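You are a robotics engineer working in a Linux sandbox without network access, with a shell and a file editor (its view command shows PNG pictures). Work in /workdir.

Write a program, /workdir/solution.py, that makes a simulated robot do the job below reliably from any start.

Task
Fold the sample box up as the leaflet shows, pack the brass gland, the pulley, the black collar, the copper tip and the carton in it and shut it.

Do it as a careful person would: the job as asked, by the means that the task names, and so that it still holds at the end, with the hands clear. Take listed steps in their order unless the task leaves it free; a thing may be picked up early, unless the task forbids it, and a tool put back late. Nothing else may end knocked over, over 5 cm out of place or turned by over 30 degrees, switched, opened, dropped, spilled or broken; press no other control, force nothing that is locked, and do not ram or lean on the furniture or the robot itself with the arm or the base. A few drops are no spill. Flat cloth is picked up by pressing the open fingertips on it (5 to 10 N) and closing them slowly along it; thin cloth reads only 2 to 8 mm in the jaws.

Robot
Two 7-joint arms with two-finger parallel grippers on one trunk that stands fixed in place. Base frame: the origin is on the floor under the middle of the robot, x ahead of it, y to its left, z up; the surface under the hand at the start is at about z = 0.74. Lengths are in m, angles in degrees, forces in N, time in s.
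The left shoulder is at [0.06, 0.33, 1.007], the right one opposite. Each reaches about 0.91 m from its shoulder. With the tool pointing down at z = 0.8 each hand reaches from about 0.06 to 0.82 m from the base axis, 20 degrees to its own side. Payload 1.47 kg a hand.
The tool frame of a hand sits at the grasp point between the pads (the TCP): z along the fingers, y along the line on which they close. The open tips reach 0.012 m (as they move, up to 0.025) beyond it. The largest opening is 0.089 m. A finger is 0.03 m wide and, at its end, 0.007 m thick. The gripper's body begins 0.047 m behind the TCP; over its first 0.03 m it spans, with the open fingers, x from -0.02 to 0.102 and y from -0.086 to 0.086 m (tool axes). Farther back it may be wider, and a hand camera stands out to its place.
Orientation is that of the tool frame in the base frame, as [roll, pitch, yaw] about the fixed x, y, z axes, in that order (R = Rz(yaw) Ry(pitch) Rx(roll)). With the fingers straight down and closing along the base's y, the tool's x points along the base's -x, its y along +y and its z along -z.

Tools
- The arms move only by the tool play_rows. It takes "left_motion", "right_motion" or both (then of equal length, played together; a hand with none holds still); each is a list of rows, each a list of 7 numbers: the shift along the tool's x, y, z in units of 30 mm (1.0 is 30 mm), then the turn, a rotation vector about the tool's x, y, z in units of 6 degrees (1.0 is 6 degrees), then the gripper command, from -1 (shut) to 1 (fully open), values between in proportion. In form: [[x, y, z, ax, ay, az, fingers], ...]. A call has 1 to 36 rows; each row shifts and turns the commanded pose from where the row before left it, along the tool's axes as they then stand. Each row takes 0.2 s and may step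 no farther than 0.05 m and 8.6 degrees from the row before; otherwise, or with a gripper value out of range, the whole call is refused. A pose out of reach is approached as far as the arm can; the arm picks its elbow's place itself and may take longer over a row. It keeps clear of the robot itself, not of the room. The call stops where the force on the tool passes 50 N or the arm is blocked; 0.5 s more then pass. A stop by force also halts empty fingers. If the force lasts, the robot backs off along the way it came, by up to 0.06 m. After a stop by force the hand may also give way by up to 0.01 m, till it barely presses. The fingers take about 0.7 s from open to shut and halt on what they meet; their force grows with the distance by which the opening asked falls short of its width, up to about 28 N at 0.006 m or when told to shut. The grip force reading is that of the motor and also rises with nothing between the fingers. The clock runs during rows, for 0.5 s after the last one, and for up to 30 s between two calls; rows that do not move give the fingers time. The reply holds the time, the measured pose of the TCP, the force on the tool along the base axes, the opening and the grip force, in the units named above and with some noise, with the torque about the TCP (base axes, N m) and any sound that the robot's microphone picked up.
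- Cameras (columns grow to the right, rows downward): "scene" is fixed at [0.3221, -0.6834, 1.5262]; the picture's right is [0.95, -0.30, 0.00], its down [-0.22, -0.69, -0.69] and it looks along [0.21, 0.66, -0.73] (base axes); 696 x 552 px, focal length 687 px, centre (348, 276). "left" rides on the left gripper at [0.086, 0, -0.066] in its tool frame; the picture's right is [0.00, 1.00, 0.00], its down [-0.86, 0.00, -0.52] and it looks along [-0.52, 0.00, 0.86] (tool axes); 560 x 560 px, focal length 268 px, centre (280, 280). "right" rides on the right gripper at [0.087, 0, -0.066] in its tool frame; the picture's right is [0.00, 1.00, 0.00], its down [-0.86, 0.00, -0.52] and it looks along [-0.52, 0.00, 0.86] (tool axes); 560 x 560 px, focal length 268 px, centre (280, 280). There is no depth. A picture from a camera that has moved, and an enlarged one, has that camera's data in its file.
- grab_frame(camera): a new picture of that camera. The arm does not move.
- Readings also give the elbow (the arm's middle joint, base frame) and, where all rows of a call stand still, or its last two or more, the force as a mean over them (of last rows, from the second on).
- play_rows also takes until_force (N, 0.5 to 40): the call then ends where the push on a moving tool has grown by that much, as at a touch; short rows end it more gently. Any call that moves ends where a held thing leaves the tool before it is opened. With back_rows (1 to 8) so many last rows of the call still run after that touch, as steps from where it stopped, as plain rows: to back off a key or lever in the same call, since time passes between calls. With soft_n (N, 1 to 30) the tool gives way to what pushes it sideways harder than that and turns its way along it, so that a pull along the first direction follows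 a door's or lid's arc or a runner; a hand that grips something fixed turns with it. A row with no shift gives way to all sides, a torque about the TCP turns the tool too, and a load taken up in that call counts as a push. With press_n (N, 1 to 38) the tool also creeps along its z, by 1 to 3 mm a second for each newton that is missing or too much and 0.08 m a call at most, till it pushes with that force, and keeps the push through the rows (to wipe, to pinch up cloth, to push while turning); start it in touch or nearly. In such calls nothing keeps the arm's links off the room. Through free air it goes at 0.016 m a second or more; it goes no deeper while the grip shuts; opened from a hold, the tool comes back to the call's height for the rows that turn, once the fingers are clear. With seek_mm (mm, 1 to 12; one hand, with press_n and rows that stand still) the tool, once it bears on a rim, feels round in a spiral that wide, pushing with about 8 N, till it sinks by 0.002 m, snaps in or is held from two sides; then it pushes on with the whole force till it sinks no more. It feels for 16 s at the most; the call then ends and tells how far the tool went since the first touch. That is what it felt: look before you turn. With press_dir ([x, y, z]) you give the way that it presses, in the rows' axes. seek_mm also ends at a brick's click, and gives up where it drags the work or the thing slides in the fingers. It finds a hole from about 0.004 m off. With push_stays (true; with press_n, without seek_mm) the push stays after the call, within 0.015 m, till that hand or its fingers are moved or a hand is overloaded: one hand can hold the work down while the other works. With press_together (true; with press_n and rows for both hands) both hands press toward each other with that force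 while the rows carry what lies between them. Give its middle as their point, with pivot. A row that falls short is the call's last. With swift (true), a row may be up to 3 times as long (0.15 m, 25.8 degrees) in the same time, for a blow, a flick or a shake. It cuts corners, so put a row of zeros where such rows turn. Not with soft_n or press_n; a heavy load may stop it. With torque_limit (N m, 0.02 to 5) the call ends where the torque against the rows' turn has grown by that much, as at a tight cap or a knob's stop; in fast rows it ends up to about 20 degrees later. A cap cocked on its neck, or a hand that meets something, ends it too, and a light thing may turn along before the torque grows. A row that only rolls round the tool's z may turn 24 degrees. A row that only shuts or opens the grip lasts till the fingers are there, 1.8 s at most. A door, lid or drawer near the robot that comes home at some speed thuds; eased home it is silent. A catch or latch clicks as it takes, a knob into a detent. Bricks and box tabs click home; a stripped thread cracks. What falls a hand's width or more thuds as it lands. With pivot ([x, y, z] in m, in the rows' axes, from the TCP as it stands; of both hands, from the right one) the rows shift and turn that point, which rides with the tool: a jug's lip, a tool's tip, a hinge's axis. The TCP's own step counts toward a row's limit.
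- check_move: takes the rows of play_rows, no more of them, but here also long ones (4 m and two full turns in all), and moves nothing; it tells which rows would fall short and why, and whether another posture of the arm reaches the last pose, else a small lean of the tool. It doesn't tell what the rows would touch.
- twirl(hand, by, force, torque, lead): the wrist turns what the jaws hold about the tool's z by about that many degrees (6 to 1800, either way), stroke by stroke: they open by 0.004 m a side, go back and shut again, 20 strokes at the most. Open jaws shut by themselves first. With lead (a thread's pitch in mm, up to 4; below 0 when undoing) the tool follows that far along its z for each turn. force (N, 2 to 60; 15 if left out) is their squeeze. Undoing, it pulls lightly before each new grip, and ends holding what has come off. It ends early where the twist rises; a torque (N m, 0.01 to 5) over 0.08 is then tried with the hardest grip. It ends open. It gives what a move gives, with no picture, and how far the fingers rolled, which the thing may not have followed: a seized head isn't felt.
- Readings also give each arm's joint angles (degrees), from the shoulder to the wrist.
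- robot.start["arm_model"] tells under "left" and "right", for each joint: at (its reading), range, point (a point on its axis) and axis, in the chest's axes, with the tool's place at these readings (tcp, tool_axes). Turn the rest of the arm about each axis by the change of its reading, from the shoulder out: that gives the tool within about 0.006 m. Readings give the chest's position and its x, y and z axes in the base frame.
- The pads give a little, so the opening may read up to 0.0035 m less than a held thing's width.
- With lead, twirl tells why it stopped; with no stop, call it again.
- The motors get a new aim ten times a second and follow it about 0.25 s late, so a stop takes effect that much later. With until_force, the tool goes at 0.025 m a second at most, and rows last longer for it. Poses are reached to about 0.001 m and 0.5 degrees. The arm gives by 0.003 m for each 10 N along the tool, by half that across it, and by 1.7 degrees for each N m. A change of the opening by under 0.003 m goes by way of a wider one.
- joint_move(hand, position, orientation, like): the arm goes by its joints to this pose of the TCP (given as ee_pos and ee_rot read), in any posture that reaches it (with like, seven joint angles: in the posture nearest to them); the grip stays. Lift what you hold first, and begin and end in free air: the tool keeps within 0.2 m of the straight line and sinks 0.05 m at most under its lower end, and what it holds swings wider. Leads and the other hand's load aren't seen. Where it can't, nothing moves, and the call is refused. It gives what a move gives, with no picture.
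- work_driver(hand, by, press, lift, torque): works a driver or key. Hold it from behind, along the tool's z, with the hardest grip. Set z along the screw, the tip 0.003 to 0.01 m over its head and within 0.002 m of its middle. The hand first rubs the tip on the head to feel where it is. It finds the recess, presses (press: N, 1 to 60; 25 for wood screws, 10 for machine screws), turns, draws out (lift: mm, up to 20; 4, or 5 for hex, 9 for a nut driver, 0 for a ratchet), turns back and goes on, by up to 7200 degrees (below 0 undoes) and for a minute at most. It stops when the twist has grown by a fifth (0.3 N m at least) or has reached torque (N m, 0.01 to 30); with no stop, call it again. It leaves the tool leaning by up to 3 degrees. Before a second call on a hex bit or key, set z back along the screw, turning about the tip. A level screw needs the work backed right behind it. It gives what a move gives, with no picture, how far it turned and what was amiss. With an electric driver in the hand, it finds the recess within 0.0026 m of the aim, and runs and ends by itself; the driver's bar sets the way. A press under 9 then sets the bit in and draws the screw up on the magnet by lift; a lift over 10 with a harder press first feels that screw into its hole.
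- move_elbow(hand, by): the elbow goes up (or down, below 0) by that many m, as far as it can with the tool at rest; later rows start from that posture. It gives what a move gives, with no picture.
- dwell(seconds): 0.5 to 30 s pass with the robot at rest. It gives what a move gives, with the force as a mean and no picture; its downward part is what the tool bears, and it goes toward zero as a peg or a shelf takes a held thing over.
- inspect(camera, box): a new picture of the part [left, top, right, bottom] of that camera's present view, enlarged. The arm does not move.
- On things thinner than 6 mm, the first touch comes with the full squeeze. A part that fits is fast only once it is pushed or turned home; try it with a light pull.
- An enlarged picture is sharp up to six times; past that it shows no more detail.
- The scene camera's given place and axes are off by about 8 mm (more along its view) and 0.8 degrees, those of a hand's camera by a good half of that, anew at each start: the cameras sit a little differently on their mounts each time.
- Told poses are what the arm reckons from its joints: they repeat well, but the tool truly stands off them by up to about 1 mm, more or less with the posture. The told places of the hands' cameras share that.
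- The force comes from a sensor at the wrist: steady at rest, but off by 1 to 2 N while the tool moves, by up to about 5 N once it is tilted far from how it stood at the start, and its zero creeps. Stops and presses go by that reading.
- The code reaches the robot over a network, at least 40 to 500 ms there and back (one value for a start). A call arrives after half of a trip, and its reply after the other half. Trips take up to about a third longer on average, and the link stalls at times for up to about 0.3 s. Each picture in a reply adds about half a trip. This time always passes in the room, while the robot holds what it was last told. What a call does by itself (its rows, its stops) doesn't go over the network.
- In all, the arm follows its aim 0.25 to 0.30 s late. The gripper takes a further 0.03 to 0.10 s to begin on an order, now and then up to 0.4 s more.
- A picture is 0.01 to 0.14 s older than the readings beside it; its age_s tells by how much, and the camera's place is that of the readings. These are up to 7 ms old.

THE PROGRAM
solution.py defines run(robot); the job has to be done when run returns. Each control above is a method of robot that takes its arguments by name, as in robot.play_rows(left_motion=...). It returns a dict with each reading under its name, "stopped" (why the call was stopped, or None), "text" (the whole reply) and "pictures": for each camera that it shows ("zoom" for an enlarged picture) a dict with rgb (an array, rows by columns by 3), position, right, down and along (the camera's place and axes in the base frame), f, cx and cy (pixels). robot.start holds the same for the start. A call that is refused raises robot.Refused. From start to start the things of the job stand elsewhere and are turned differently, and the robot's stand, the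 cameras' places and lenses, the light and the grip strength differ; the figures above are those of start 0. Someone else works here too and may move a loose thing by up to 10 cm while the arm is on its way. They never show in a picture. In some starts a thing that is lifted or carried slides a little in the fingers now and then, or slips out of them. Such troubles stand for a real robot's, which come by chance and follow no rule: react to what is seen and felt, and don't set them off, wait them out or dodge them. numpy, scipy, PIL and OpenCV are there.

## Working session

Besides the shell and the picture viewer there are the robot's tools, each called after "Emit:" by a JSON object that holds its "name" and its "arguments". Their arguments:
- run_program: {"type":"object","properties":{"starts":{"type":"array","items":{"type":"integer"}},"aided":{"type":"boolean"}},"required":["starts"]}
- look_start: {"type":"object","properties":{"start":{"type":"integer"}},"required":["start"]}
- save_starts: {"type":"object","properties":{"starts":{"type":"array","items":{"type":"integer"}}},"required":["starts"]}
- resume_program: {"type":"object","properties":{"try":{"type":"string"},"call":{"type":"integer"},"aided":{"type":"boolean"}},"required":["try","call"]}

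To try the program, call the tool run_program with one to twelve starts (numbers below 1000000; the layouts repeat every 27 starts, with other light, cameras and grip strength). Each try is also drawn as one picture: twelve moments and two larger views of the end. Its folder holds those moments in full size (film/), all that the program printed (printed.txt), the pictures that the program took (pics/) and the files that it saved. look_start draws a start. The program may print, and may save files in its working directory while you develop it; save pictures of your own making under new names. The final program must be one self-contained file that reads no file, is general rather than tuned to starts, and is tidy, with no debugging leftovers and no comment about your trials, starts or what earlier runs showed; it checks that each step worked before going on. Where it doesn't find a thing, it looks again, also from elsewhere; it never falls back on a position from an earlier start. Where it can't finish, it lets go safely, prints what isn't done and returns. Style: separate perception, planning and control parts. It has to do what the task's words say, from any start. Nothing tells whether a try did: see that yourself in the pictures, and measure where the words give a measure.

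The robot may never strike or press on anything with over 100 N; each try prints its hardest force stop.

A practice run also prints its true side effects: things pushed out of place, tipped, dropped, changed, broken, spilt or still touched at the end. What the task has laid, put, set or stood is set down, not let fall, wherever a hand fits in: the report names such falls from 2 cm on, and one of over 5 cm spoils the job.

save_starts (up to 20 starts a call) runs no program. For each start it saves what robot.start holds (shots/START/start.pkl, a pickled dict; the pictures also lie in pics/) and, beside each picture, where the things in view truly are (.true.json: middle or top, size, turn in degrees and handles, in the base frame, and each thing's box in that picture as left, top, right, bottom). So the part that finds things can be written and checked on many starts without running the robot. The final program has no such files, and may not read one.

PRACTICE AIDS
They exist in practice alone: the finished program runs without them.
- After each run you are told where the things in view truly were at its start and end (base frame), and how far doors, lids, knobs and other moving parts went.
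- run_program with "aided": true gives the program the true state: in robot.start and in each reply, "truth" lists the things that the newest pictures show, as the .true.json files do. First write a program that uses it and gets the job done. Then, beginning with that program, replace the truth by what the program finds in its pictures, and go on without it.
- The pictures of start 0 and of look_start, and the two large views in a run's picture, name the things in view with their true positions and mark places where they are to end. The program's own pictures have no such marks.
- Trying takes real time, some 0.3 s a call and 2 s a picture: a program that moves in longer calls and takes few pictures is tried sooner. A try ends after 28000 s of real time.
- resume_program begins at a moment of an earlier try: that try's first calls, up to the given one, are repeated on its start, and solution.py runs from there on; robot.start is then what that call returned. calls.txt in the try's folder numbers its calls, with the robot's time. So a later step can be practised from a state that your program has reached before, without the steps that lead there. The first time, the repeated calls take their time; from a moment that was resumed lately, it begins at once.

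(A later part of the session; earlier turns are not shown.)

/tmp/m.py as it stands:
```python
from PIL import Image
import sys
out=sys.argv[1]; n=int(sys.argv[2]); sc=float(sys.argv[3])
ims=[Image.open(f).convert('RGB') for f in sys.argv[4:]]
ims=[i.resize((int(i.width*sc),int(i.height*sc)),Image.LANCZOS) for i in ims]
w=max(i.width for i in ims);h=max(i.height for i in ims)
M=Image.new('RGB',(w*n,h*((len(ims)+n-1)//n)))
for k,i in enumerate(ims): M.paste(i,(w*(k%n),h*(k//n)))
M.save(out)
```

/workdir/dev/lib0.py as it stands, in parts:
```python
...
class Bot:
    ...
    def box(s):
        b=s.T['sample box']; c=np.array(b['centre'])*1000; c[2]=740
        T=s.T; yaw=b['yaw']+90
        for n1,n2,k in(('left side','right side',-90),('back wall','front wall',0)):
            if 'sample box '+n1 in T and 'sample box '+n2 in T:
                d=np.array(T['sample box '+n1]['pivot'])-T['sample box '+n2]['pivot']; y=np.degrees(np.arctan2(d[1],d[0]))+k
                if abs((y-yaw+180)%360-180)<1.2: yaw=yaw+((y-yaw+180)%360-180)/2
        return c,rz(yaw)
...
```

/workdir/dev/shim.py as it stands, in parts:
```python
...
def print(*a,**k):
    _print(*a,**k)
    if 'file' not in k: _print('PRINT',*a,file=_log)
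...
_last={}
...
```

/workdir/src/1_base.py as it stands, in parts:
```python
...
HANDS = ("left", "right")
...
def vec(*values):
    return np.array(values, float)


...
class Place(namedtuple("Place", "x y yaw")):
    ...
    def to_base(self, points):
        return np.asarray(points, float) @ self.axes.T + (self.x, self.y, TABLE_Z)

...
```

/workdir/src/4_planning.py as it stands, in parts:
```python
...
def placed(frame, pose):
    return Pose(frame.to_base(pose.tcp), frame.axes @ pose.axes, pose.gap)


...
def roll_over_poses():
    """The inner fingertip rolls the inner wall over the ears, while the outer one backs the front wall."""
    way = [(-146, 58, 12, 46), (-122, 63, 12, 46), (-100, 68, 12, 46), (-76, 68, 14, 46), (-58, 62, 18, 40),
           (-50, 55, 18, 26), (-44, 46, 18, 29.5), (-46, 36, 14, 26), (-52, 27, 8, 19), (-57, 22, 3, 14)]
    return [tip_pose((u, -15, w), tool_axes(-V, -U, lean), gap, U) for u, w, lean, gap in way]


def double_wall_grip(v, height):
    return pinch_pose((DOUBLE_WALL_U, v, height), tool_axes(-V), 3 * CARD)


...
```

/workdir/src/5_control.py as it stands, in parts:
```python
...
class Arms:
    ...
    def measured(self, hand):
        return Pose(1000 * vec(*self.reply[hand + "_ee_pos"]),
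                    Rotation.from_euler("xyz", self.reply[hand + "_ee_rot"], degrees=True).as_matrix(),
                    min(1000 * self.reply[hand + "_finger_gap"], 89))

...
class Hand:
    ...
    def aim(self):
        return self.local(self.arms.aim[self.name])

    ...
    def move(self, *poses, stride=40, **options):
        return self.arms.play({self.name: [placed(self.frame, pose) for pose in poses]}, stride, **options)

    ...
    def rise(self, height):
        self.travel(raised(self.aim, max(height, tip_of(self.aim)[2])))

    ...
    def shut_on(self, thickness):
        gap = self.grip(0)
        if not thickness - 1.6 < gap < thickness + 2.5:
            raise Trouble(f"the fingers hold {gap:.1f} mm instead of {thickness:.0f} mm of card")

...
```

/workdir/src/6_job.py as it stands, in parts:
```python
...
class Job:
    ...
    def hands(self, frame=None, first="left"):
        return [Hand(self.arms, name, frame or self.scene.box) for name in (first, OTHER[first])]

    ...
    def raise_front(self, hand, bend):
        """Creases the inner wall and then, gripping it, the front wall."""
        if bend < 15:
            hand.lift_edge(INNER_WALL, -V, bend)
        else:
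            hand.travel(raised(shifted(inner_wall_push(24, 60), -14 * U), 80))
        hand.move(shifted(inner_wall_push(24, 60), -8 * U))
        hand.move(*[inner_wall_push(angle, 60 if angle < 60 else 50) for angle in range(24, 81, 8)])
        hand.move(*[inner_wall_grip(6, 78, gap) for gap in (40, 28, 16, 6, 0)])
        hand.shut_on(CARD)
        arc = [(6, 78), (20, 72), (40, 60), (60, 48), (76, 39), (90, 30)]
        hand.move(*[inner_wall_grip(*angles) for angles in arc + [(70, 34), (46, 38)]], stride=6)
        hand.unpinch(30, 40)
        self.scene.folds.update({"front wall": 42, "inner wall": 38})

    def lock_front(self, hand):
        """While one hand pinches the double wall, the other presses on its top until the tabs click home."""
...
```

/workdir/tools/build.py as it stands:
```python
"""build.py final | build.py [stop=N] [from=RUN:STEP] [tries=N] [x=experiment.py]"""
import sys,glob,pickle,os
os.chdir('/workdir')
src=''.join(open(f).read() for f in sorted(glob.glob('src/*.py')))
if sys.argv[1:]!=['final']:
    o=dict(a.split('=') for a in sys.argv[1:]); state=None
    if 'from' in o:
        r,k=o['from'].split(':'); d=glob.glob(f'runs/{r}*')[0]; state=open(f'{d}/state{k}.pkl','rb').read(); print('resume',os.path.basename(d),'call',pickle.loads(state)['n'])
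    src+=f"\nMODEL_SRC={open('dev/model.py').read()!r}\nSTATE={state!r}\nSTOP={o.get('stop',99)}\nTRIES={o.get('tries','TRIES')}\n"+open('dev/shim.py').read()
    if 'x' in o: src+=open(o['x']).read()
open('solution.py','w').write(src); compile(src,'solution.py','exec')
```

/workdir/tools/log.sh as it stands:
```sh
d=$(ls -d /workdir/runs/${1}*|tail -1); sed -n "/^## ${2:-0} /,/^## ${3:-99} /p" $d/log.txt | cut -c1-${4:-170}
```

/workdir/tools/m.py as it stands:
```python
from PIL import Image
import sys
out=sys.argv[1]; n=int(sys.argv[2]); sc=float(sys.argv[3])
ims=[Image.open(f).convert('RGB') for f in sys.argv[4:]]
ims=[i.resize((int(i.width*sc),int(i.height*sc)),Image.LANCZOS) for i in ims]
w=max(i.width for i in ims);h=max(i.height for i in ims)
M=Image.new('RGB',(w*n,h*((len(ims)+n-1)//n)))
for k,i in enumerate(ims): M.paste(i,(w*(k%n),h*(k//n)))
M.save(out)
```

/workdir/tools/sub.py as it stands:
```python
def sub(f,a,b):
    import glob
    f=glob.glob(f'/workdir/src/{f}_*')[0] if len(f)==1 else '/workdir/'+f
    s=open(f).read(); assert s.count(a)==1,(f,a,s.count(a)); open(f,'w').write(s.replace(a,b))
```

Emit:
{"name": "resume_program", "arguments": {"try": "051_start11", "call": 140, "aided": true}}

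```text
start 11: the program ran to its end; ended at 323 s after 36 calls; force stops 0; side effects: none; picture: runs/052_start11/film.png
truly, at the start (base frame, m): sample box middle [0.503, 0.021, 0.741], turned -101.0 degrees; brass gland middle [0.526, 0.219, 0.753], turned -54.0 degrees; sample box inside top [0.505, 0.021, 0.743], turned -101.0 degrees; pulley middle [0.592, 0.441, 0.75], turned -177.0 degrees; black collar middle [0.609, 0.279, 0.749], turned 46.0 degrees; copper tip middle [0.416, -0.266, 0.755], turned 46.0 degrees; carton middle [0.558, -0.275, 0.751], turned 36.0 degrees; sample box right side middle [0.483, -0.086, 0.741], turned to 0.0 degrees (shut 90.0, open 0.0); sample box right front ear middle [0.39, -0.069, 0.741], turned to -0.0 degrees (shut 90.0, open 0.0); sample box right back ear middle [0.572, -0.103, 0.741], turned to 0.0 degrees (shut 90.0, open 0.0); sample box left front ear middle [0.43, 0.146, 0.741], turned to -0.0 degrees (shut 90.0, open 0.0); sample box left side middle [0.523, 0.128, 0.741], turned to 0.0 degrees (shut 90.0, open 0.0); sample box front wall middle [0.413, 0.038, 0.741], turned to -0.0 degrees (shut 90.0, open 0.0); sample box wall top middle [0.387, 0.043, 0.741], turned to -0.0 degrees (shut 90.0, open 0.0); sample box inner wall middle [0.362, 0.047, 0.741], turned to 0.0 degrees (shut 90.0, open 0.0); sample box back wall middle [0.593, 0.004, 0.741], turned to -0.0 degrees (shut 90.0, open 0.0)
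truly, at the end (base frame, m): sample box middle [0.522, 0.016, 0.741], turned -90.0 degrees; brass gland middle [0.512, 0.253, 0.753], turned -55.0 degrees; sample box inside top [0.524, 0.016, 0.743], turned -90.0 degrees; pulley middle [0.592, 0.441, 0.75], turned -177.0 degrees; black collar middle [0.609, 0.279, 0.749], turned 46.0 degrees; copper tip middle [0.416, -0.266, 0.755], turned 46.0 degrees; carton middle [0.558, -0.275, 0.751], turned 36.0 degrees; sample box left front ear middle [0.458, 0.08, 0.77], turned to 93.1 degrees (shut 90.0, open 0.0); sample box left side middle [0.522, 0.108, 0.764], turned to 76.3 degrees (shut 90.0, open 0.0); sample box right front ear middle [0.459, -0.048, 0.77], turned to 94.1 degrees (shut 90.0, open 0.0); sample box inner wall middle [0.422, 0.016, 0.803], turned to 42.9 degrees (shut 90.0, open 0.0); sample box right side middle [0.522, -0.076, 0.763], turned to 75.9 degrees (shut 90.0, open 0.0); sample box wall top middle [0.421, 0.016, 0.778], turned to 5.3 degrees (shut 90.0, open 0.0); sample box front wall middle [0.438, 0.016, 0.758], turned to 48.4 degrees (shut 90.0, open 0.0); sample box left back ear middle [0.586, 0.084, 0.769], turned to 92.7 degrees (shut 90.0, open 0.0); sample box right back ear middle [0.587, -0.051, 0.769], turned to 92.8 degrees (shut 90.0, open 0.0)
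truly, parts that move: sample box right side turns from 90 (shut) to 0 (open) degrees: 0 at the start, 0 to 145.2 on the way, 75.9 at the end; sample box right front ear turns from 90 (shut) to 0 (open) degrees: -0 at the start, -22.9 to 172 on the way, 94.1 at the end; sample box right back ear turns from 90 (shut) to 0 (open) degrees: 0 at the start, -22.8 to 172 on the way, 92.8 at the end; sample box left front ear turns from 90 (shut) to 0 (open) degrees: -0 at the start, -24.7 to 172 on the way, 93.1 at the end; sample box left side turns from 90 (shut) to 0 (open) degrees: 0 at the start, 0 to 145.9 on the way, 76.3 at the end; sample box front wall turns from 90 (shut) to 0 (open) degrees: -0 at the start, -0.2 to 87.8 on the way, 48.4 at the end; sample box wall top turns from 90 (shut) to 0 (open) degrees: -0 at the start, -0 to 17.4 on the way, 5.3 at the end; sample box inner wall turns from 90 (shut) to 0 (open) degrees: 0 at the start, 0 to 79.1 on the way, 42.9 at the end
fold and lock the front wall: the fingers hold 32.0 mm instead of 9 mm of card
FAILED at 6 fold and lock the front wall
```

```bash
cd /workdir && sh tools/log.sh 052 6 7 150 | head -48;  sh tools/log.sh 052 7 99 150 | grep -E '^##|FIT|PRINT|CLEAR'
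```

```text
## 6 fold and lock the front wall (resume at call 140)
141 251s L(43,130,130)g0.0 R(-142,-130,130)g60.1   lbe=93 ls=76 rfe=94 lfe=93 rs=76 box(1,-1;-0.2)  
142 253s R(-140,0,111)g60.1    box(1,-1;-0.2)  
143 256s L(40,40,9)g0.0   rbe=93 box(1,-1;-0.2)  
144 258s L(37,41,3)g0.0 F(7,-3,27)  P28  box(-0,-0;-0.2)  
145 259s R(-141,0,36)g60.1    box(-0,-0;-0.3)  
146 262s R(-140,-0,4)g60.1 touch   box(-1,-0;-0.1)  
147 263s R(-140,-0,4)g60.1 F(1,-0,2)    box(-1,-0;-0.1)  
148 264s R(-139,0,4)g60.1 touch   box(-1,-0;0.0)  
149 266s R(-133,0,3)g62.6 F(-13,-3,6)  P13  box(-1,-0;0.0)  
150 268s R(-131,-0,13)g62.3 F(-13,-1,1)  P13 iw=5 wt=5 box(-0,-0;0.2)  
151 269s R(-127,-0,24)g62.6 F(-13,-3,3)  P13 iw=13 wt=13 box(-0,-0;0.4)  
152 271s R(-118,-0,36)g62.3 F(-12,-3,6)  P13 iw=30 wt=17 box(-0,-0;0.4)  
153 272s R(-104,-0,45)g61.6 F(-6,-3,7)  P13 iw=58 wt=15 box(-0,-0;0.4)  
154 273s R(-140,-0,43)g60.1   iw=25 wt=4 box(-0,-0;0.4)  
155 274s R(-137,0,14)g60.1    box(-0,-0;0.4)  
156 276s R(-100,1,44)g50.0 F(-4,-0,1)   iw=58 wt=16 fw=9 box(-0,-0;0.5)  
157 278s R(-123,1,30)g3.2 F(-4,-0,2)   iw=73 wt=12 fw=0 box(-0,-0;0.5)  
158 279s R(-123,1,30)g3.2 F(-4,1,1)    box(-0,-0;0.5)  
159 286s R(-110,1,61)g3.6 F(-9,-2,7)   iw=42 wt=7 fw=39 box(-0,-0;0.5)  !!CLEAR 1
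160 288s R(-110,1,61)g29.9   iw=39 wt=5 box(-0,-0;0.5)  
161 289s R(-110,-0,99)g29.9    box(-0,-0;0.5)  
162 291s R(-169,-15,53)g46.4    box(-0,-0;0.5)  
163 297s R(-64,-11,30)g31.7 F(-2,1,14)   wt=10 iw=79 fw=86 box(-1,-0;0.3)  
164 298s R(-63,-11,29)g32.0 F(-1,1,17)   fw=88 rfe=96 lfe=96 box(-1,-0;0.3)  
165 299s R(-63,-11,29)g32.0 F(-1,1,17)    box(-1,-0;0.3)  
PRINT fold and lock the front wall: the fingers hold 32.0 mm instead of 9 mm of card
166 302s L(20,45,139)g0.0    box(-1,-0;0.3)  
167 305s R(-61,-11,35)g49.3 F(-1,-1,4)   iw=56 rfe=94 lfe=93 box(11,0;0.3)  
168 307s R(-66,-15,138)g46.1   iw=43 wt=5 fw=48 box(42,-2;1.4)  
169 309s L(20,124,140)g0.0 R(-66,-130,139)g46.1    box(42,-2;1.4)  
170 314s L(30,150,128)g87.5 R(31,-149,127)g86.0    box(42,-2;1.4)  
   FIT True n323 a0.55 [496.6  17.1   0.3] {'left side': 78, 'right side': 76, 'inner wall': 77, 'front wall': 48}  box(25,-1;-0.3)
PRINT FAILED at 6 fold and lock the front wall
173 317s L(18,151,149)g87.5    box(25,-1;-0.3)  
174 318s R(9,-148,150)g86.0    box(25,-1;-0.3)  
175 319s L(18,151,150)g87.5 R(9,-148,150)g86.0    box(25,-1;-0.3)  
176 323s L(-165,314,178)g59.8 R(-168,-346,179)g60.1    box(25,-1;-0.3)  
```

```bash
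cd /workdir && ls runs/052*/film; grep -n "def c_f" -A14 dev/prim2.py | head -40; grep -n "def chain" -A8 dev/prim2.py; ls dev
```

```text
00_99s.png
01_112s.png
02_127s.png
03_144s.png
04_161s.png
05_181s.png
06_191s.png
07_214s.png
08_240s.png
09_268s.png
10_302s.png
11_323s.png
blank.png
c1.py
e1.py
e10.py
e11.py
e12.py
e13.py
e14.py
e15.py
e16.py
e17.py
e18.py
e2.py
e3.py
e4.py
e5.py
e6.py
e7.py
e8.py
e9.py
lib0.py
model.py
prim.py
prim2.py
shim.py
x1.py
```

View /workdir/runs/052_start11/film.png

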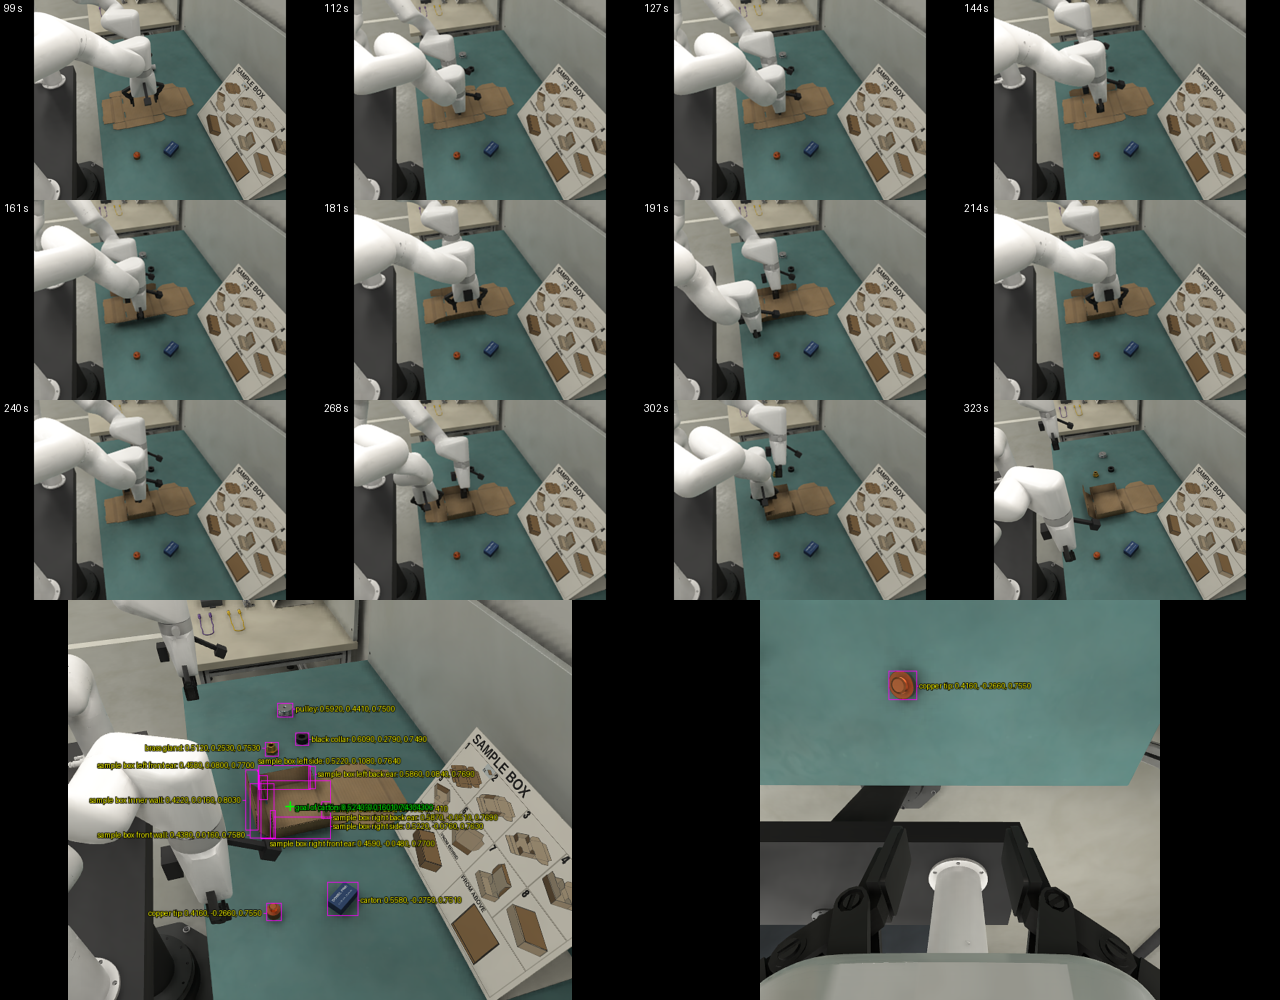

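```bash
cd /workdir && grep -n "def snap" -A10 dev/lib0.py dev/prim*.py | head -20; cat >> dev/shim.py <<'E'
def snap(job,name,pt=(0,0,30),size=260,cam='scene'):
    from PIL import Image
    r=job.arms.robot; p=r.grab_frame(camera=cam)['pictures'][cam] if cam!='scene' or 'scene' not in _last else _last['scene']; _last[cam]=p
    q=(job.scene.box.to_base(pt)/1000-p['position'])@np.array([p['right'],p['down'],p['along']]).T; c=vec(p['cx'],p['cy'])+p['f']*q[:2]/q[2]; h=p['f']*size/2000/q[2]
    z=r.inspect(camera=cam,box=[int(c[0]-h),int(c[1]-h),int(c[0]+h),int(c[1]+h)])['pictures']['zoom']; Image.fromarray(z['rgb']).save(name+'.png')
def resync(job,n,hands=HANDS):
    a=job.arms; a.robot.n=n
    for h in hands: a.aim[h]=a.measured(h)
E
cat > dev/x2.py <<'E'
def experiment(job):
    resync(job,162); holder,hand=job.hands(); job.arms.aim['right']=placed(job.scene.box,roll_over_poses()[0])
    for k,p in enumerate(roll_over_poses()[1:]):
        hand.move(p,stride=6)
        if k in (3,5,7): snap(job,f's{k}',(-60,0,50),200)
E
python3 tools/build.py tries=1 from=051:6 x=dev/x2.py
```

```text
dev/lib0.py:108:    def snap(s,cam,name,at=None,size=200):
dev/lib0.py-109-        box=None
dev/lib0.py-110-        if at is not None:
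dev/lib0.py-111-            s.scene=s.scene or s.upd(s.r.grab_frame(camera='scene'))['pictures']['scene']
dev/lib0.py-112-            pic=s.scene; d=(s.c+s.B@V(*at))/1000-pic['position']; z=d@pic['along']
dev/lib0.py-113-            x=pic['cx']+pic['f']*(d@pic['right'])/z; y=pic['cy']+pic['f']*(d@pic['down'])/z; r=pic['f']*size/2000/z
dev/lib0.py-114-            box=[int(max(0,x-r*1.26)),int(max(0,y-r)),int(min(696,x+r*1.26)),int(min(552,y+r))]
dev/lib0.py-115-        o=s.upd(s.r.inspect(camera=cam,box=box) if box else s.r.grab_frame(camera=cam)); s.n+=1
dev/lib0.py-116-        pic=list(o['pictures'].values())[0]; Image.fromarray(pic['rgb']).save(name+'.png'); return pic
resume 051_start11 call 140
```

Emit:
{"name": "resume_program", "arguments": {"try": "052_start11", "call": 162, "aided": true}}

```text
start 11: the program crashed; ended at 306 s after 13 calls; force stops 1, the hardest at 54 N; side effects: sample box is still touched; sample box roll is still touched; sample box inner is still touched; picture: runs/053_start11/film.png
truly, at the start (base frame, m): sample box middle [0.503, 0.021, 0.741], turned -101.0 degrees; brass gland middle [0.526, 0.219, 0.753], turned -54.0 degrees; sample box inside top [0.505, 0.021, 0.743], turned -101.0 degrees; pulley middle [0.592, 0.441, 0.75], turned -177.0 degrees; black collar middle [0.609, 0.279, 0.749], turned 46.0 degrees; copper tip middle [0.416, -0.266, 0.755], turned 46.0 degrees; carton middle [0.558, -0.275, 0.751], turned 36.0 degrees; sample box right side middle [0.483, -0.086, 0.741], turned to 0.0 degrees (shut 90.0, open 0.0); sample box right front ear middle [0.39, -0.069, 0.741], turned to -0.0 degrees (shut 90.0, open 0.0); sample box right back ear middle [0.572, -0.103, 0.741],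 turned to 0.0 degrees (shut 90.0, open 0.0); sample box left front ear middle [0.43, 0.146, 0.741], turned to -0.0 degrees (shut 90.0, open 0.0); sample box left side middle [0.523, 0.128, 0.741], turned to 0.0 degrees (shut 90.0, open 0.0); sample box front wall middle [0.413, 0.038, 0.741], turned to -0.0 degrees (shut 90.0, open 0.0); sample box wall top middle [0.387, 0.043, 0.741], turned to -0.0 degrees (shut 90.0, open 0.0); sample box inner wall middle [0.362, 0.047, 0.741], turned to 0.0 degrees (shut 90.0, open 0.0); sample box back wall middle [0.593, 0.004, 0.741], turned to -0.0 degrees (shut 90.0, open 0.0)
truly, at the end (base frame, m): sample box middle [0.483, 0.02, 0.741], turned -91.0 degrees; brass gland middle [0.512, 0.253, 0.753], turned -55.0 degrees; sample box inside top [0.484, 0.02, 0.743], turned -91.0 degrees; pulley middle [0.592, 0.441, 0.75], turned -177.0 degrees; black collar middle [0.609, 0.279, 0.749], turned 46.0 degrees; copper tip middle [0.416, -0.266, 0.755], turned 46.0 degrees; carton middle [0.558, -0.275, 0.751], turned 36.0 degrees; sample box wall top middle [0.416, 0.021, 0.79], turned to 12.8 degrees (shut 90.0, open 0.0); sample box left back ear middle [0.548, 0.084, 0.768], turned to 92.9 degrees (shut 90.0, open 0.0); sample box inner wall middle [0.439, 0.021, 0.79], turned to 84.4 degrees (shut 90.0, open 0.0); sample box front wall middle [0.414, 0.021, 0.764], turned to 91.8 degrees (shut 90.0, open 0.0); sample box left side middle [0.485, 0.11, 0.764], turned to 80.2 degrees (shut 90.0, open 0.0); sample box right front ear middle [0.42, -0.041, 0.768], turned to 99.2 degrees (shut 90.0, open 0.0); sample box back wall middle [0.574, 0.018, 0.741], turned to 0.0 degrees (shut 90.0, open 0.0); sample box left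 front ear middle [0.423, 0.084, 0.768], turned to 98.9 degrees (shut 90.0, open 0.0); sample box right side middle [0.481, -0.07, 0.764], turned to 80.3 degrees (shut 90.0, open 0.0)
truly, parts that move: sample box right side turns from 90 (shut) to 0 (open) degrees: 0 at the start, 0 to 80.4 on the way, 80.3 at the end; sample box right front ear turns from 90 (shut) to 0 (open) degrees: -0 at the start, -0 to 100.8 on the way, 99.2 at the end; sample box right back ear turns from 90 (shut) to 0 (open) degrees: 0 at the start, 0 to 93.1 on the way, 93 at the end; sample box left front ear turns from 90 (shut) to 0 (open) degrees: -0 at the start, -0 to 99.8 on the way, 98.9 at the end; sample box left side turns from 90 (shut) to 0 (open) degrees: 0 at the start, 0 to 80.2 on the way, 80.2 at the end; sample box front wall turns from 90 (shut) to 0 (open) degrees: -0 at the start, -0.2 to 92.4 on the way, 91.8 at the end; sample box wall top turns from 90 (shut) to 0 (open) degrees: -0 at the start, -0 to 17.4 on the way, 12.8 at the end; sample box inner wall turns from 90 (shut) to 0 (open) degrees: 0 at the start, 0 to 86.4 on the way, 84.4 at the end
Traceback (most recent call last):
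  File "solution.py", line 1751, in run
    if 'experiment' in globals(): return experiment(job)
                                         ~~~~~~~~~~^^^^^
  File "solution.py", line 1772, in experiment
    hand.move(p,stride=6)
    ~~~~~~~~~^^^^^^^^^^^^
  File "solution.py", line 1064, in move
    return self.arms.play({self.name: [placed(self.frame, pose) for pose in poses]}, stride, **options)
           ~~~~~~~~~~~~~~^^^^^^^^^^^^^^^^^^^^^^^^^^^^^^^^^^^^^^^^^^^^^^^^^^^^^^^^^^^^^^^^^^^^^^^^^^^^^^
  File "solution.py", line 999, in play
    raise Trouble(stop)
<run_path>.Trouble: stopped in row 1 (right hand): the force on the tool passed its limit at 54 N (the readings are from after the stop); the commanded pose is now the measured one
```

```bash
cd /workdir && cut -c1-150 runs/053*/log.txt; python3 tools/m.py /tmp/m.png 3 0.7 runs/053*/s?.png
```

```text
163 292s R(-144,-15,59)g46.1   lbe=93 iw=40 ls=76 wt=5 fw=43 lfe=93 rfe=94 rbe=93 box(-0,-0;0.5)  
164 294s R(-122,-15,64)g46.1   iw=46 fw=56 box(-1,-0;0.5)  
165 295s R(-99,-15,63)g46.1   iw=53 wt=8 fw=70 box(-1,-0;0.5)  
166 297s R(-78,-14,57)g41.0 F(-1,1,2)   wt=10 iw=60 fw=83 box(-1,-0;0.5)  
169 299s R(-63,-14,54)g25.6 F(-1,1,3)   wt=12 iw=69 fw=89 rfe=96 lfe=95 rs=76 box(-1,-0;0.5)  
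170 300s R(-55,-14,49)g31.3 F(0,-2,12)   iw=73 fw=92 ls=78 rfe=101 lfe=100 rs=78 box(-1,-0;0.5)  
172 303s R(-55,-14,48)g29.9 F(-5,-8,27)   iw=81 box(-1,-0;0.3)  
173 304s R(-57,-14,48)g24.5 F(-10,-14,43)   iw=86 ls=80 rs=80 box(-1,-0;0.3)  
175 306s R(-57,-13,51)g14.8 F(-2,-1,9) stopped in row 1 (right hand): the force on the tool passed its limit at 54 N (the reading  iw=84 rfe=99 box(3,
```

View /tmp/m.png

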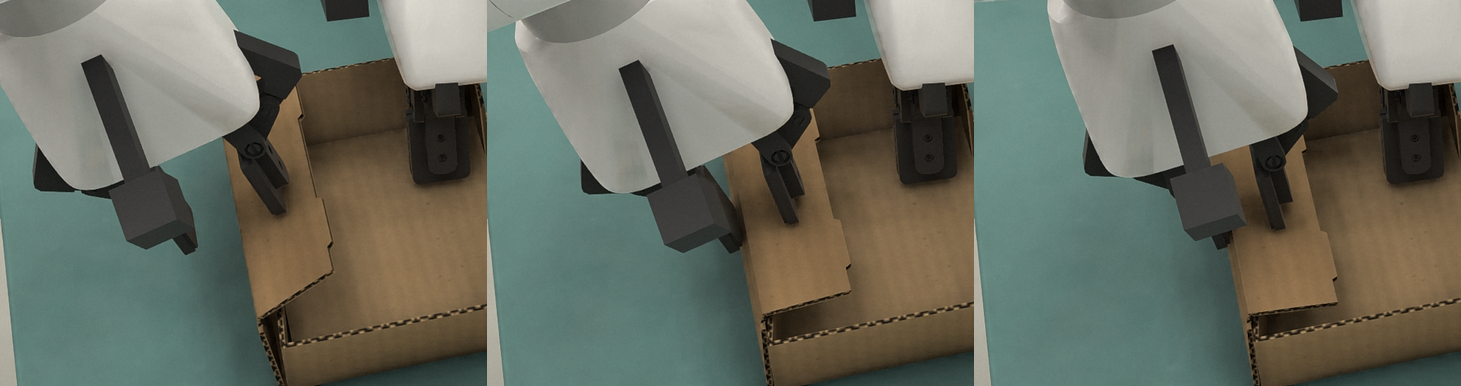

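```bash
cd /workdir && grep -l "click" runs/0[23]*/printed.txt; for r in 030 031 032; do echo == $r; grep -n "R tip" runs/$r*/printed.txt | cut -c1-125 | tail -24 | head -0; done; cat dev/e12.py | head -50
```

```text
runs/034_start11/printed.txt
== 030
== 031
== 032
def crease(b,h,H,e,L,ydir,presses=(18,),amax=140):
    e=V(*e); R=tool(ydir,e,6)
    flift(b,h,H,e,L,R,N=12)
    w=padpush(b,H,e,L,R,28,8)
    G(b,h,[b.rel(h,e*32),(w[0]+b.B@e*6,*w[1:])])
    RG=lambda a:(tool(ydir,e,np.interp(a,(90,135),(6,16))),a,8,np.interp(a,(50,100),(60,26)))
    G(b,h,[padpush(b,H,e,L,*RG(a)) for a in np.arange(28,amax+1,8)])
    for N in presses:
        G(b,h,[b.rel(h,(0,0,0))]*7,press_n=N,press_dir=tdir(b,h,-e*sind(142)+UP*cosd(142)))
    G(b,h,[padpush(b,H,e,L,*RG(a)[:3],26) for a in np.arange(130,55,-12)])
    up(b,h,80)
def wing(b,h,presses):
    s=SG[h]; o=OTHER[h]; e=V(0,s,0); R=tool((0,1,0),e,6); RH=tool((0,1,0),-e,12)
    b.go(**{h:b.P((190,140*s,80),R,60),o:b.P((190,-50*s,80),RH,0)},quiet=True)
    hold(b,o,190,-50*s,RH); b.sync()
    crease(b,h,(190,81.6*s,1.5),e,36.9,(0,1,0),presses)
    up(b,o,80)
def drag(b,c,yaw):
    h='right'; R=tool((1,0,0))
    G(b,h,[b.P((-65.6,0,80),R,40),b.P((-65.6,0,18),R,40)],quiet=True); G(b,h,[b.rel(h,(0,0,0),0)]*3)
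    b.c=V(*c,740); b.B=rz(yaw)
    G(b,h,b.P((-65.6,0,18),R,10)[:2]+(0,),step=20)
    G(b,h,[b.rel(h,(0,0,0),40)]*3,quiet=True); up(b,h,90); b.sync()
def run(robot):
    b=Bot(robot)
    G(b,'left',[b.P((50,250,130),DOWN,0)],quiet=True)
    drag(b,(370,-10),0)
    G(b,'right',b.P((100,-150,100),DOWN,60),quiet=True)
    wing(b,'right',(12,24,36)); b.sync()
    wing(b,'left',(36,))
    b.snap('scene','g2',(100,0,30),360)
```

```bash
cd /workdir && ls runs | sed -n 24,36p | tr '\n' ' '; for r in 029 030 031 032 033; do echo == $r $(wc -l < $(ls -d runs/$r*)/printed.txt) $(ls -d runs/$r*); tail -3 runs/$r*/printed.txt | cut -c1-150; done; grep -h -A12 "def c_f\|def chain" dev/*.py | head -34
```

```text
026_start11 027_start11 028_start11 029_start11 030_start11 031_start11 032_start11 033_start11 034_start11 035_start11 036_start11 037_start11 038_start11 == 029 27 runs/029_start11
    if cl<2 and not getattr(s,'touch',False): raise RuntimeError('hands meet')
                                              ^^^^^^^^^^^^^^^^^^^^^^^^^^^^^^^^
RuntimeError: hands meet
== 030 18 runs/030_start11
    if cl<2 and not getattr(s,'touch',False): raise RuntimeError('hands meet')
                                              ^^^^^^^^^^^^^^^^^^^^^^^^^^^^^^^^
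RuntimeError: hands meet
== 031 18 runs/031_start11
    if cl<2 and not getattr(s,'touch',False): raise RuntimeError('hands meet')
                                              ^^^^^^^^^^^^^^^^^^^^^^^^^^^^^^^^
RuntimeError: hands meet
== 032 18 runs/032_start11
10 t184 R tip[-68.4   4.1  14.2] F[-5.2 -6.7 24.7] g23.0  iw=119 wt=60 fw=91 lfe=90 ls=90 rs=90 lbe=70 rbe=71 box(3,3,0;-0,0)
27.4 [-0.04, -0.92, -0.23]
12 t186 R tip[-67.2   3.6  14.8] F[ 0.9 -1.2  0.3] g40.7  iw=107 wt=40 fw=87 lfe=89 rfe=89 ls=88 rs=88 lbe=70 rbe=71 box(-2,3,0;-0,0)
== 033 15 runs/033_start11
9 t192 L tip[-65.8  65.2  68.7] F[-0.6 -0.8  0.2] g0.0 R tip[-64.4   1.3  16.3] F[ 0.4 -0.2 -0.1] g10.8  wt=64 iw=113 fw=90 lfe=90 rfe=90 ls=88 rs=88 
10 t193 L tip[-65.6 165.2  79.2] F[-0.6 -0.9  0.2] g0.0 R tip[-64.7   1.1  16.3] F[ 0.4 -0.7  0.2] g10.8  wt=63 iw=114 fw=90 lfe=90 rfe=90 ls=88 rs=88
11 t195 L tip[-65.6 165.7  78.8] F[-0.4 -0.7  0.1] g0.0 R tip[-64.4   1.2  16.7] F[ 0.7 -0.1  0.8] g29.9  iw=100 wt=50 fw=88 lfe=89 rfe=89 ls=87 rs=87
def chain(a,phi,d,wt=None):
    """point on the outer face of the inner wall (u,w), its outward normal"""
    D=lambda x:V(-cosd(x),sind(x))
    if wt is None: wt=np.interp(phi,(0,44,100,150,180),(0,20,24,26,58))
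    p=V(-69.1,1.5)+44.9*D(a)+6.8*D(a+wt)+d*D(a+phi); n=D(a+phi-90)
    return p+1.5*n,n
RL=lambda l:tool((-1,0,0),(-1,0,0),l)
def c_edge(b,a,phi,gap,s=11,l=6,v=-15):
    p,n=chain(a,phi,42.4); return b.P((p[0]+s*sind(l),v,p[1]-s*cosd(l)),RL(l),gap,(0,gap/2,0))
def c_f(b,k,a,phi,d,gap,l=6,v=-15,wt=None):
    p,n=chain(a,phi,d,wt); return b.P((p[0],v,p[1]),RL(l),gap,(0,-k*gap/2,0))
def servo(b,h,wps,lim=6,**kw):
    off=getattr(b,'off',np.zeros(3))
    o=G(b,h,[(p+off,R,g) for p,R,g in wps],**kw)
    if o['stopped'] and 'held thing' in o['stopped']: o=G(b,h,[(wps[-1][0]+off,*wps[-1][1:])],**kw)
    e=b.cmd[h][0]-b.meas(h)[0]; b.off=e*min(1,lim/max(np.linalg.norm(e),1e-6))
    return o
```

```bash
cd /workdir && for r in 028 029 030 031 032; do echo == $r; grep "tip" runs/$r*/printed.txt | grep -v "^ " | cut -c1-118 | sed 's/ lbe=[0-9]*//;s/ rbe=[0-9]*//' | tail -16; done
```

```text
== 028
27 t148 R tip[-44.  -12.8  58.7] F[ 5.8 -3.6 22.2] g0.0  iw=76 wt=24 fw=70 ls=75 rfe=98 lfe=98 box(2,-1,
28 t150 R tip[-48.3 -12.8  61.3] F[-0.9 -0.5  2.1] g0.0 STOP row 1 (the held thing left the tool; the comma iw=75
29 t150 R tip[-48.2 -12.7  60.5] F[ 2.7 -0.6 13.5] g0.4  iw=76 wt=23 fw=68 ls=75 rfe=91 lfe=90 box(2,-1,
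30 t154 R tip[-76.  -13.2  57.4] F[1.7 2.1 9.5] g53.3  iw=81 wt=22 fw=66 ls=78 rfe=90 lfe=90 box(2,-2,0;
31 t155 R tip[-68.4 -14.1  51.1] F[3.1 2.2 9.8] g49.0  iw=84 wt=22 fw=60 rfe=82 ls=80 lfe=82 box(2,-2,0;
32 t156 R tip[-73.3 -15.9  43. ] F[-4.2 -5.7 17.2] g52.6  iw=86 wt=22 fw=53 rfe=80 ls=80 lfe=80 box(2,-2
33 t157 R tip[-79.3 -15.1  36.4] F[-15.8  -9.3  21.1] g55.4  iw=87 wt=25 fw=42 rfe=77 ls=81 lfe=77 box(3
34 t158 R tip[-78.  -13.1  29.8] F[-25.3  -8.8  19.5] g55.4  iw=85 wt=25 fw=33 rfe=67 ls=77 lfe=67 box(1
35 t160 R tip[-60.  -12.1  29.3] F[-5.6  0.7  8.2] g58.0  iw=55 wt=16 fw=61 rfe=78 ls=70 lfe=78 rs=70 box(13,3,
36 t160 R tip[-64.3 -12.1  26.7] F[-6.8  4.2 10.1] g58.0  iw=61 wt=16 fw=56 rfe=75 ls=70 lfe=75 box(13,3
37 t162 R tip[-68.5 -12.7  24.3] F[-4.2  0.2  6. ] g57.6  iw=66 wt=16 fw=50 rfe=72 ls=70 lfe=72 box(12,2
38 t163 R tip[-70.1 -12.7  23. ] F[-7.1 -1.5  9.3] g57.6  iw=68 wt=17 fw=48 rfe=70 ls=70 lfe=70 box(12,2
39 t164 R tip[-73.1 -12.5  19.7] F[-12.6  -4.3  13.9] g57.6  iw=72 wt=18 fw=43 rfe=67 ls=70 lfe=67 box(1
40 t166 R tip[-75.5 -12.8  16.7] F[-16.5  -5.4  15.7] g57.6  iw=75 wt=20 fw=38 rfe=67 ls=70 lfe=66 box(1
41 t172 R tip[-75.5 -12.7  16.4] F[-16.3  -5.1  14.8] g57.6  iw=75 wt=20 fw=38 rfe=67 ls=70 lfe=66 box(1
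42 t173 L tip[42.5 35.6 59.4] F[-0.1  0.1 -0.2] g0.0 STOP row 2 (the held thing left the tool; the comma iw=58 wt=13 f
== 029
4 t139 L tip[10.2 87.  17.7] F[-3.3  2.2 14.2] g2.9  ls=91 iw=18 lfe=66 rs=74 box(-5,1,0;0,0)
5 t140 R tip[-129.2  -13.7   10.5] F[-0.6  0.4 -0.3] g60.1  ls=91 iw=18 lfe=66 rs=74 box(0,-1,0;0,0)
6 t142 R tip[-106.   -16.1   40.2] F[-3.3 -0.9 -0.3] g50.0  ls=90 iw=44 fw=7 lfe=66 rs=74 box(2,-2,0;1,0
7 t143 R tip[-104.   -16.7   48. ] F[-3.3 -0.2 -1.9] g36.7  ls=89 iw=50 fw=8 lfe=67 rs=74 box(2,-2,0;1,0
8 t144 R tip[-83.7 -16.1  64. ] F[-0.1  0.4 -0.4] g36.0  ls=90 iw=22 lfe=67 rs=74 box(3,-1,0;1,0)
9 t145 R tip[-61.5 -14.3  71.3] F[ 0.   0.3 -0.1] g36.0  ls=90 lfe=67 iw=22 rs=74 box(3,-1,0;1,0)
10 t146 R tip[-36.6 -14.   67.9] F[-0.3  0.4 -0.5] g36.0  ls=90 lfe=67 rs=74 iw=22 box(3,-1,0;1,0)
== 030
== 031
== 032
3 t177 R tip[-63.2   2.7  16.2] F[-5.3 -4.6 21.8] g9.4  wt=60 iw=120 fw=91 lfe=90 ls=90 rs=90 box(3,2,0;
4 t178 R tip[-62.4   3.6  16.1] F[-3.  -3.5 20.2] g9.7  wt=60 iw=120 fw=91 lfe=90 ls=90 rs=90 box(4,2,0;
5 t179 R tip[-63.6   3.9  15.8] F[-4.2 -4.8 20.7] g11.5  wt=60 iw=120 fw=91 lfe=90 ls=90 rs=90 box(4,2,0
6 t180 R tip[-64.4   3.6  15.5] F[-4.7 -5.8 22.3] g14.0  wt=60 iw=119 fw=91 lfe=90 ls=90 rs=90 box(4,2,0
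7 t181 R tip[-65.5   3.8  15.2] F[-5.  -5.9 22.9] g15.8  wt=60 iw=119 fw=91 lfe=90 ls=90 rs=90 box(4,2,0
8 t182 R tip[-66.5   3.9  14.9] F[-5.4 -5.9 23.4] g18.4  wt=60 iw=119 fw=91 lfe=90 ls=90 rs=90 box(4,2,0
9 t183 R tip[-67.5   3.8  14.8] F[-4.8 -6.2 23.6] g20.9  iw=119 wt=60 fw=91 lfe=90 ls=90 rs=90 box(3,3,0
10 t184 R tip[-68.4   4.1  14.2] F[-5.2 -6.7 24.7] g23.0  iw=119 wt=60 fw=91 lfe=90 ls=90 rs=90 box(3,3,
12 t186 R tip[-67.2   3.6  14.8] F[ 0.9 -1.2  0.3] g40.7  iw=107 wt=40 fw=87 lfe=89 rfe=89 ls=88 rs=88 b
```

```bash
cd /workdir && for r in 02[0-9] 03[01]; do for d in runs/${r}_*; do echo $d $(grep -c "iw=1[01][0-9]" $d/printed.txt); done; done | tr '\n' ' '; for d in runs/030* runs/031*; do echo == $d; head -14 $d/printed.txt | cut -c1-130 | sed 's/ lbe=[0-9]*//;s/ rbe=[0-9]*//'; done
```

```text
runs/020_start11 0 runs/021_start11 0 runs/022_start11 0 runs/023_start11 0 runs/024_start11 3 runs/025_start11 0 runs/026_start11 0 runs/027_start11 0 runs/028_start11 0 runs/029_start11 0 runs/030_start11 0 runs/031_start11 0 == runs/030_start11
[51.8 35.9  5.1] [-65.6   1.3  16.4]
   off left [-4.1  4.4 -1.4]
   !! hands clearance 0
Traceback (most recent call last):
  File "solution.py", line 243, in run
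    G(b,'left',[b.P((-65,170,120),tool((-1,0,0)),0),b.P((-65,130,100),R,0,tp),b.P((-65.6,68,60),R,0,tp),b.P((-65.6,68,54),R,0,tp)]
    ~^^^^^^^^^^^^^^^^^^^^^^^^^^^^^^^^^^^^^^^^^^^^^^^^^^^^^^^^^^^^^^^^^^^^^^^^^^^^^^^^^^^^^^^^^^^^^^^^^^^^^^^^^^^^^^^^^^^^^^^^^^^^^
  File "solution.py", line 170, in G
    def G(b,h,w,**kw): return b.go(**{h:w},**kw)
                              ~~~~^^^^^^^^^^^^^^
== runs/031_start11
[51.8 35.9  5.1] [-65.6   1.3  16.4]
   off left [-4.2  4.4 -1.5]
   !! hands clearance 0
Traceback (most recent call last):
  File "solution.py", line 243, in run
    G(b,'left',[b.P((50,200,110),DOWN,0),b.P((-20,230,110),R,0,tp),b.P((-65,160,80),R,0,tp),b.P((-65.6,72,58),R,0,tp),b.P((-65.6,7
    ~^^^^^^^^^^^^^^^^^^^^^^^^^^^^^^^^^^^^^^^^^^^^^^^^^^^^^^^^^^^^^^^^^^^^^^^^^^^^^^^^^^^^^^^^^^^^^^^^^^^^^^^^^^^^^^^^^^^^^^^^^^^^^
  File "solution.py", line 170, in G
    def G(b,h,w,**kw): return b.go(**{h:w},**kw)
                              ~~~~^^^^^^^^^^^^^^
```

```bash
cd /workdir && grep "R tip" runs/024*/printed.txt | tail -32 | cut -c1-135 | sed 's/ lbe=[0-9]*//;s/ rbe=[0-9]*//;s/R tip//'; sed -n '/^def run/,$p' runs/024*/solution.py | cut -c1-170
```

```text
51 t94 [-47.  -45.1  26.8] F[-0.7 -0.1  0.3] g0.0  rfe=132 ls=74 rs=79 lfe=66 box(0,0,0;0,0)
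53 t97 [-109.2  -70.1   72. ] F[-0.2 -0.1  0.1] g0.0  ls=74 rfe=67 lfe=66 rs=74 box(0,0,0;0,0)
55 t103 [ 42.9 -51.8  27.1] F[-0.1 -0.   0.4] g0.0  ls=74 rs=76 lfe=66 rfe=67 box(0,0,0;0,0)
57 t106 [101.8 -66.2  71.7] F[-0.3 -0.5 -0.1] g0.0  ls=74 lfe=66 rs=74 box(0,0,0;0,0)
63 t117 [-140.1   -0.1    4. ] F[ 0.   0.3 -0.3] g59.8 STOP row 3 ( changed by as muc lfe=66 rfe=67 ls=74 box(0,0,0;
65 t119 [-138.1    0.2    4. ] F[-0.2 -0.   0.1] g59.8 STOP row 3 ( changed by as muc lfe=66 rfe=67 ls=74 box(0,-1,0
66 t121 [-129.7    0.2    3.3] F[-9.1 -1.3  2.8] g61.6  lfe=66 rfe=66 ls=74 box(3,-0,0;-0,0)
67 t122 [-126.8    0.1   13.9] F[-10.5  -0.3   0.3] g61.6  iw=4 wt=4 fw=2 lfe=66 rfe=66 ls=74 box(4,-1,0;-0,0)
68 t124 [-122.2    0.3   24.2] F[-12.3  -1.1   2.2] g61.9  iw=11 wt=11 fw=2 lfe=66 rfe=66 ls=74 box(5,-1,0;-0,0)
69 t125 [-113.2    0.1   35.9] F[-11.8  -2.4   5.8] g62.3  iw=26 wt=19 lfe=66 rfe=66 ls=74 box(6,-1,0;-0,0)
70 t127 [-101.2    0.3   44.5] F[-8.3 -3.1  8.3] g61.6  iw=47 wt=18 lfe=66 rfe=66 ls=74 box(6,-1,0;-0,0)
71 t128 [-138.3   -0.4   41.4] F[-0.1 -0.1 -0.5] g59.8  iw=19 wt=5 ls=74 rs=74 rfe=66 box(6,-1,0;-0,0)
75 t133 [-129.5    0.3   10.8] F[-0.   0.2 -0.6] g59.8  iw=19 wt=5 ls=74 lfe=66 rfe=66 box(1,0,0;-0,0)
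76 t135 [-113.5   -0.1   36.3] F[-3.9  0.   0.8] g60.5  iw=35 wt=14 fw=6 ls=74 lfe=66 rfe=66 box(1,-1,0;0,0)
77 t136 [-100.7    0.7   42.9] F[-3.9 -0.2  1.3] g51.1  iw=50 wt=19 fw=8 ls=74 lfe=66 rfe=66 box(2,-1,0;0,0)
78 t137 [-99.8  -0.2  44.9] F[-2.9  0.5 -0.7] g40.7  iw=50 wt=20 fw=14 ls=74 lfe=66 rfe=66 box(2,-2,0;1,0)
79 t138 [-95.8  -0.4  53.2] F[-3.4 -0.2 -0.2] g30.2  iw=50 wt=20 fw=24 ls=74 lfe=66 rfe=66 box(3,-1,0;1,0)
80 t139 [-81.8  -0.   61.6] F[-3.9 -1.7  2.5] g24.8  iw=54 wt=22 fw=38 ls=74 lfe=67 rfe=67 box(3,-1,0;1,0)
81 t140 [-63.4   0.4  63.2] F[-3.2 -0.7  3.1] g24.8  iw=62 wt=25 fw=51 ls=69 lfe=72 rfe=72 box(3,-1,0;1,0)
82 t141 [-44.3   0.5  61.4] F[-2.3 -1.4  8.7] g24.8  iw=68 wt=24 fw=68 ls=70 lfe=90 rfe=90 box(3,-1,0;1,0)
83 t143 [-31.9   0.8  51.6] F[ 0.9 -0.3  9.3] g26.6  iw=66 wt=23 fw=89 ls=75 lfe=119 rfe=120 box(3,-1,0;1,0)
85 t145 [-37.7   1.2  57.8] F[ 6.7 -0.2 20.7] g0.0  iw=76 wt=21 fw=76 ls=75 lfe=101 rfe=101 box(3,-1,0;1,0)
86 t147 [-44.    0.9  61.4] F[-0.5  0.1  2.3] g0.0 STOP row 1 (the held thing left the tool; the comma iw=76 wt=20 fw=70 ls
87 t148 [-43.2   0.8  60.1] F[ 3.2  0.  12.2] g0.0  iw=78 wt=20 fw=71 ls=76 lfe=89 rfe=89 box(3,-1,0;1,0)
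88 t151 [-68.4   0.7  57.2] F[1.9 1.1 8. ] g49.0  iw=82 wt=19 fw=71 ls=78 lfe=90 rfe=90 box(3,-1,0;1,0)
90 t153 [-63.3   0.4  48.1] F[2.4 0.9 7.9] g38.5  iw=95 wt=20 fw=71 ls=85 lfe=87 rfe=87 box(3,-1,0;1,0)
91 t154 [-60.1   0.4  39.7] F[5.3 2.  6.3] g37.1  iw=104 wt=20 fw=76 lfe=88 ls=89 rfe=88 box(3,-1,0;1,0)
92 t156 [-58.8   0.3  37.2] F[ 6.5  0.7 15.2] g35.3  iw=109 wt=18 fw=78 lfe=89 ls=90 rfe=89 box(3,-1,0;1,0)
93 t157 [-57.6   0.4  35.4] F[ 4.8 -4.  24.5] g33.1  wt=10 iw=118 fw=80 lfe=89 ls=90 rfe=89 box(3,-1,0;1,0)
94 t158 [-59.5  -0.5  19.8] F[2.9 0.4 1.5] g24.8 STOP row 1 (the held thing left the tool; the comma wt=22 iw=132 fw=90 lfe
95 t159 [-57.8  -0.5  21.3] F[2.6 0.7 0.6] g24.8 STOP row 1 (the held thing left the tool; the comma wt=21 iw=129 fw=89 lfe
96 t161 [-60.   -1.   20.1] F[ 9.8  1.5 -0.1] g20.9  wt=24 iw=134 fw=91 lfe=90 rfe=90 ls=90 box(2,-2,0;-0,0)
def run(robot):
    b=Bot(robot); sides(b); frontlift(b); roll(b)
```

```bash
cd /workdir && python3 - <<'E'
exec(open('/workdir/tools/sub.py').read())
sub('4','''    """The inner fingertip rolls the inner wall over the ears, while the outer one backs the front wall."""
    way = [(-146, 58, 12, 46), (-122, 63, 12, 46), (-100, 68, 12, 46), (-76, 68, 14, 46), (-58, 62, 18, 40),
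           (-50, 55, 18, 26), (-44, 46, 18, 29.5), (-46, 36, 14, 26), (-52, 27, 8, 19), (-57, 22, 3, 14)]''',
'''    """The inner fingertip rolls the inner wall over the ears, while the outer one backs the front wall. On the
    way the front wall is let back a little, so that the ears can go down and draw the sides upright."""
    way = [(-146, 58, 12, 46), (-100, 68, 12, 46), (-76, 70, 14, 46), (-56, 68, 18, 44), (-45, 60, 18, 44),
           (-52, 52, 18, 34), (-52, 42, 18, 34), (-44, 39, 16, 29), (-46, 33, 12, 25.5), (-52, 26, 8, 19),
           (-57, 22, 3, 14)]''')
sub('6','arc = [(6, 78), (20, 72), (40, 60), (60, 48), (76, 39), (90, 30)]','arc = [(6, 78), (20, 72), (40, 60), (60, 48), (74, 38), (84, 28)]')
E
cat > dev/x2.py <<'E'
def experiment(job):
    resync(job,162); holder,hand=job.hands(); job.arms.aim['right']=placed(job.scene.box,roll_over_poses()[0])
    try:
        for k,p in enumerate(roll_over_poses()[1:]+[double_wall_grip(-15, 19)]):
            hand.move(p,stride=6)
        hand.shut_on(9); holder.rise(80); job.lock_front(hand); print(job.arms.clicks)
    except Trouble as t: print(t)
E
python3 tools/build.py tries=1 from=051:6 x=dev/x2.py
```

```text
resume 051_start11 call 140
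```

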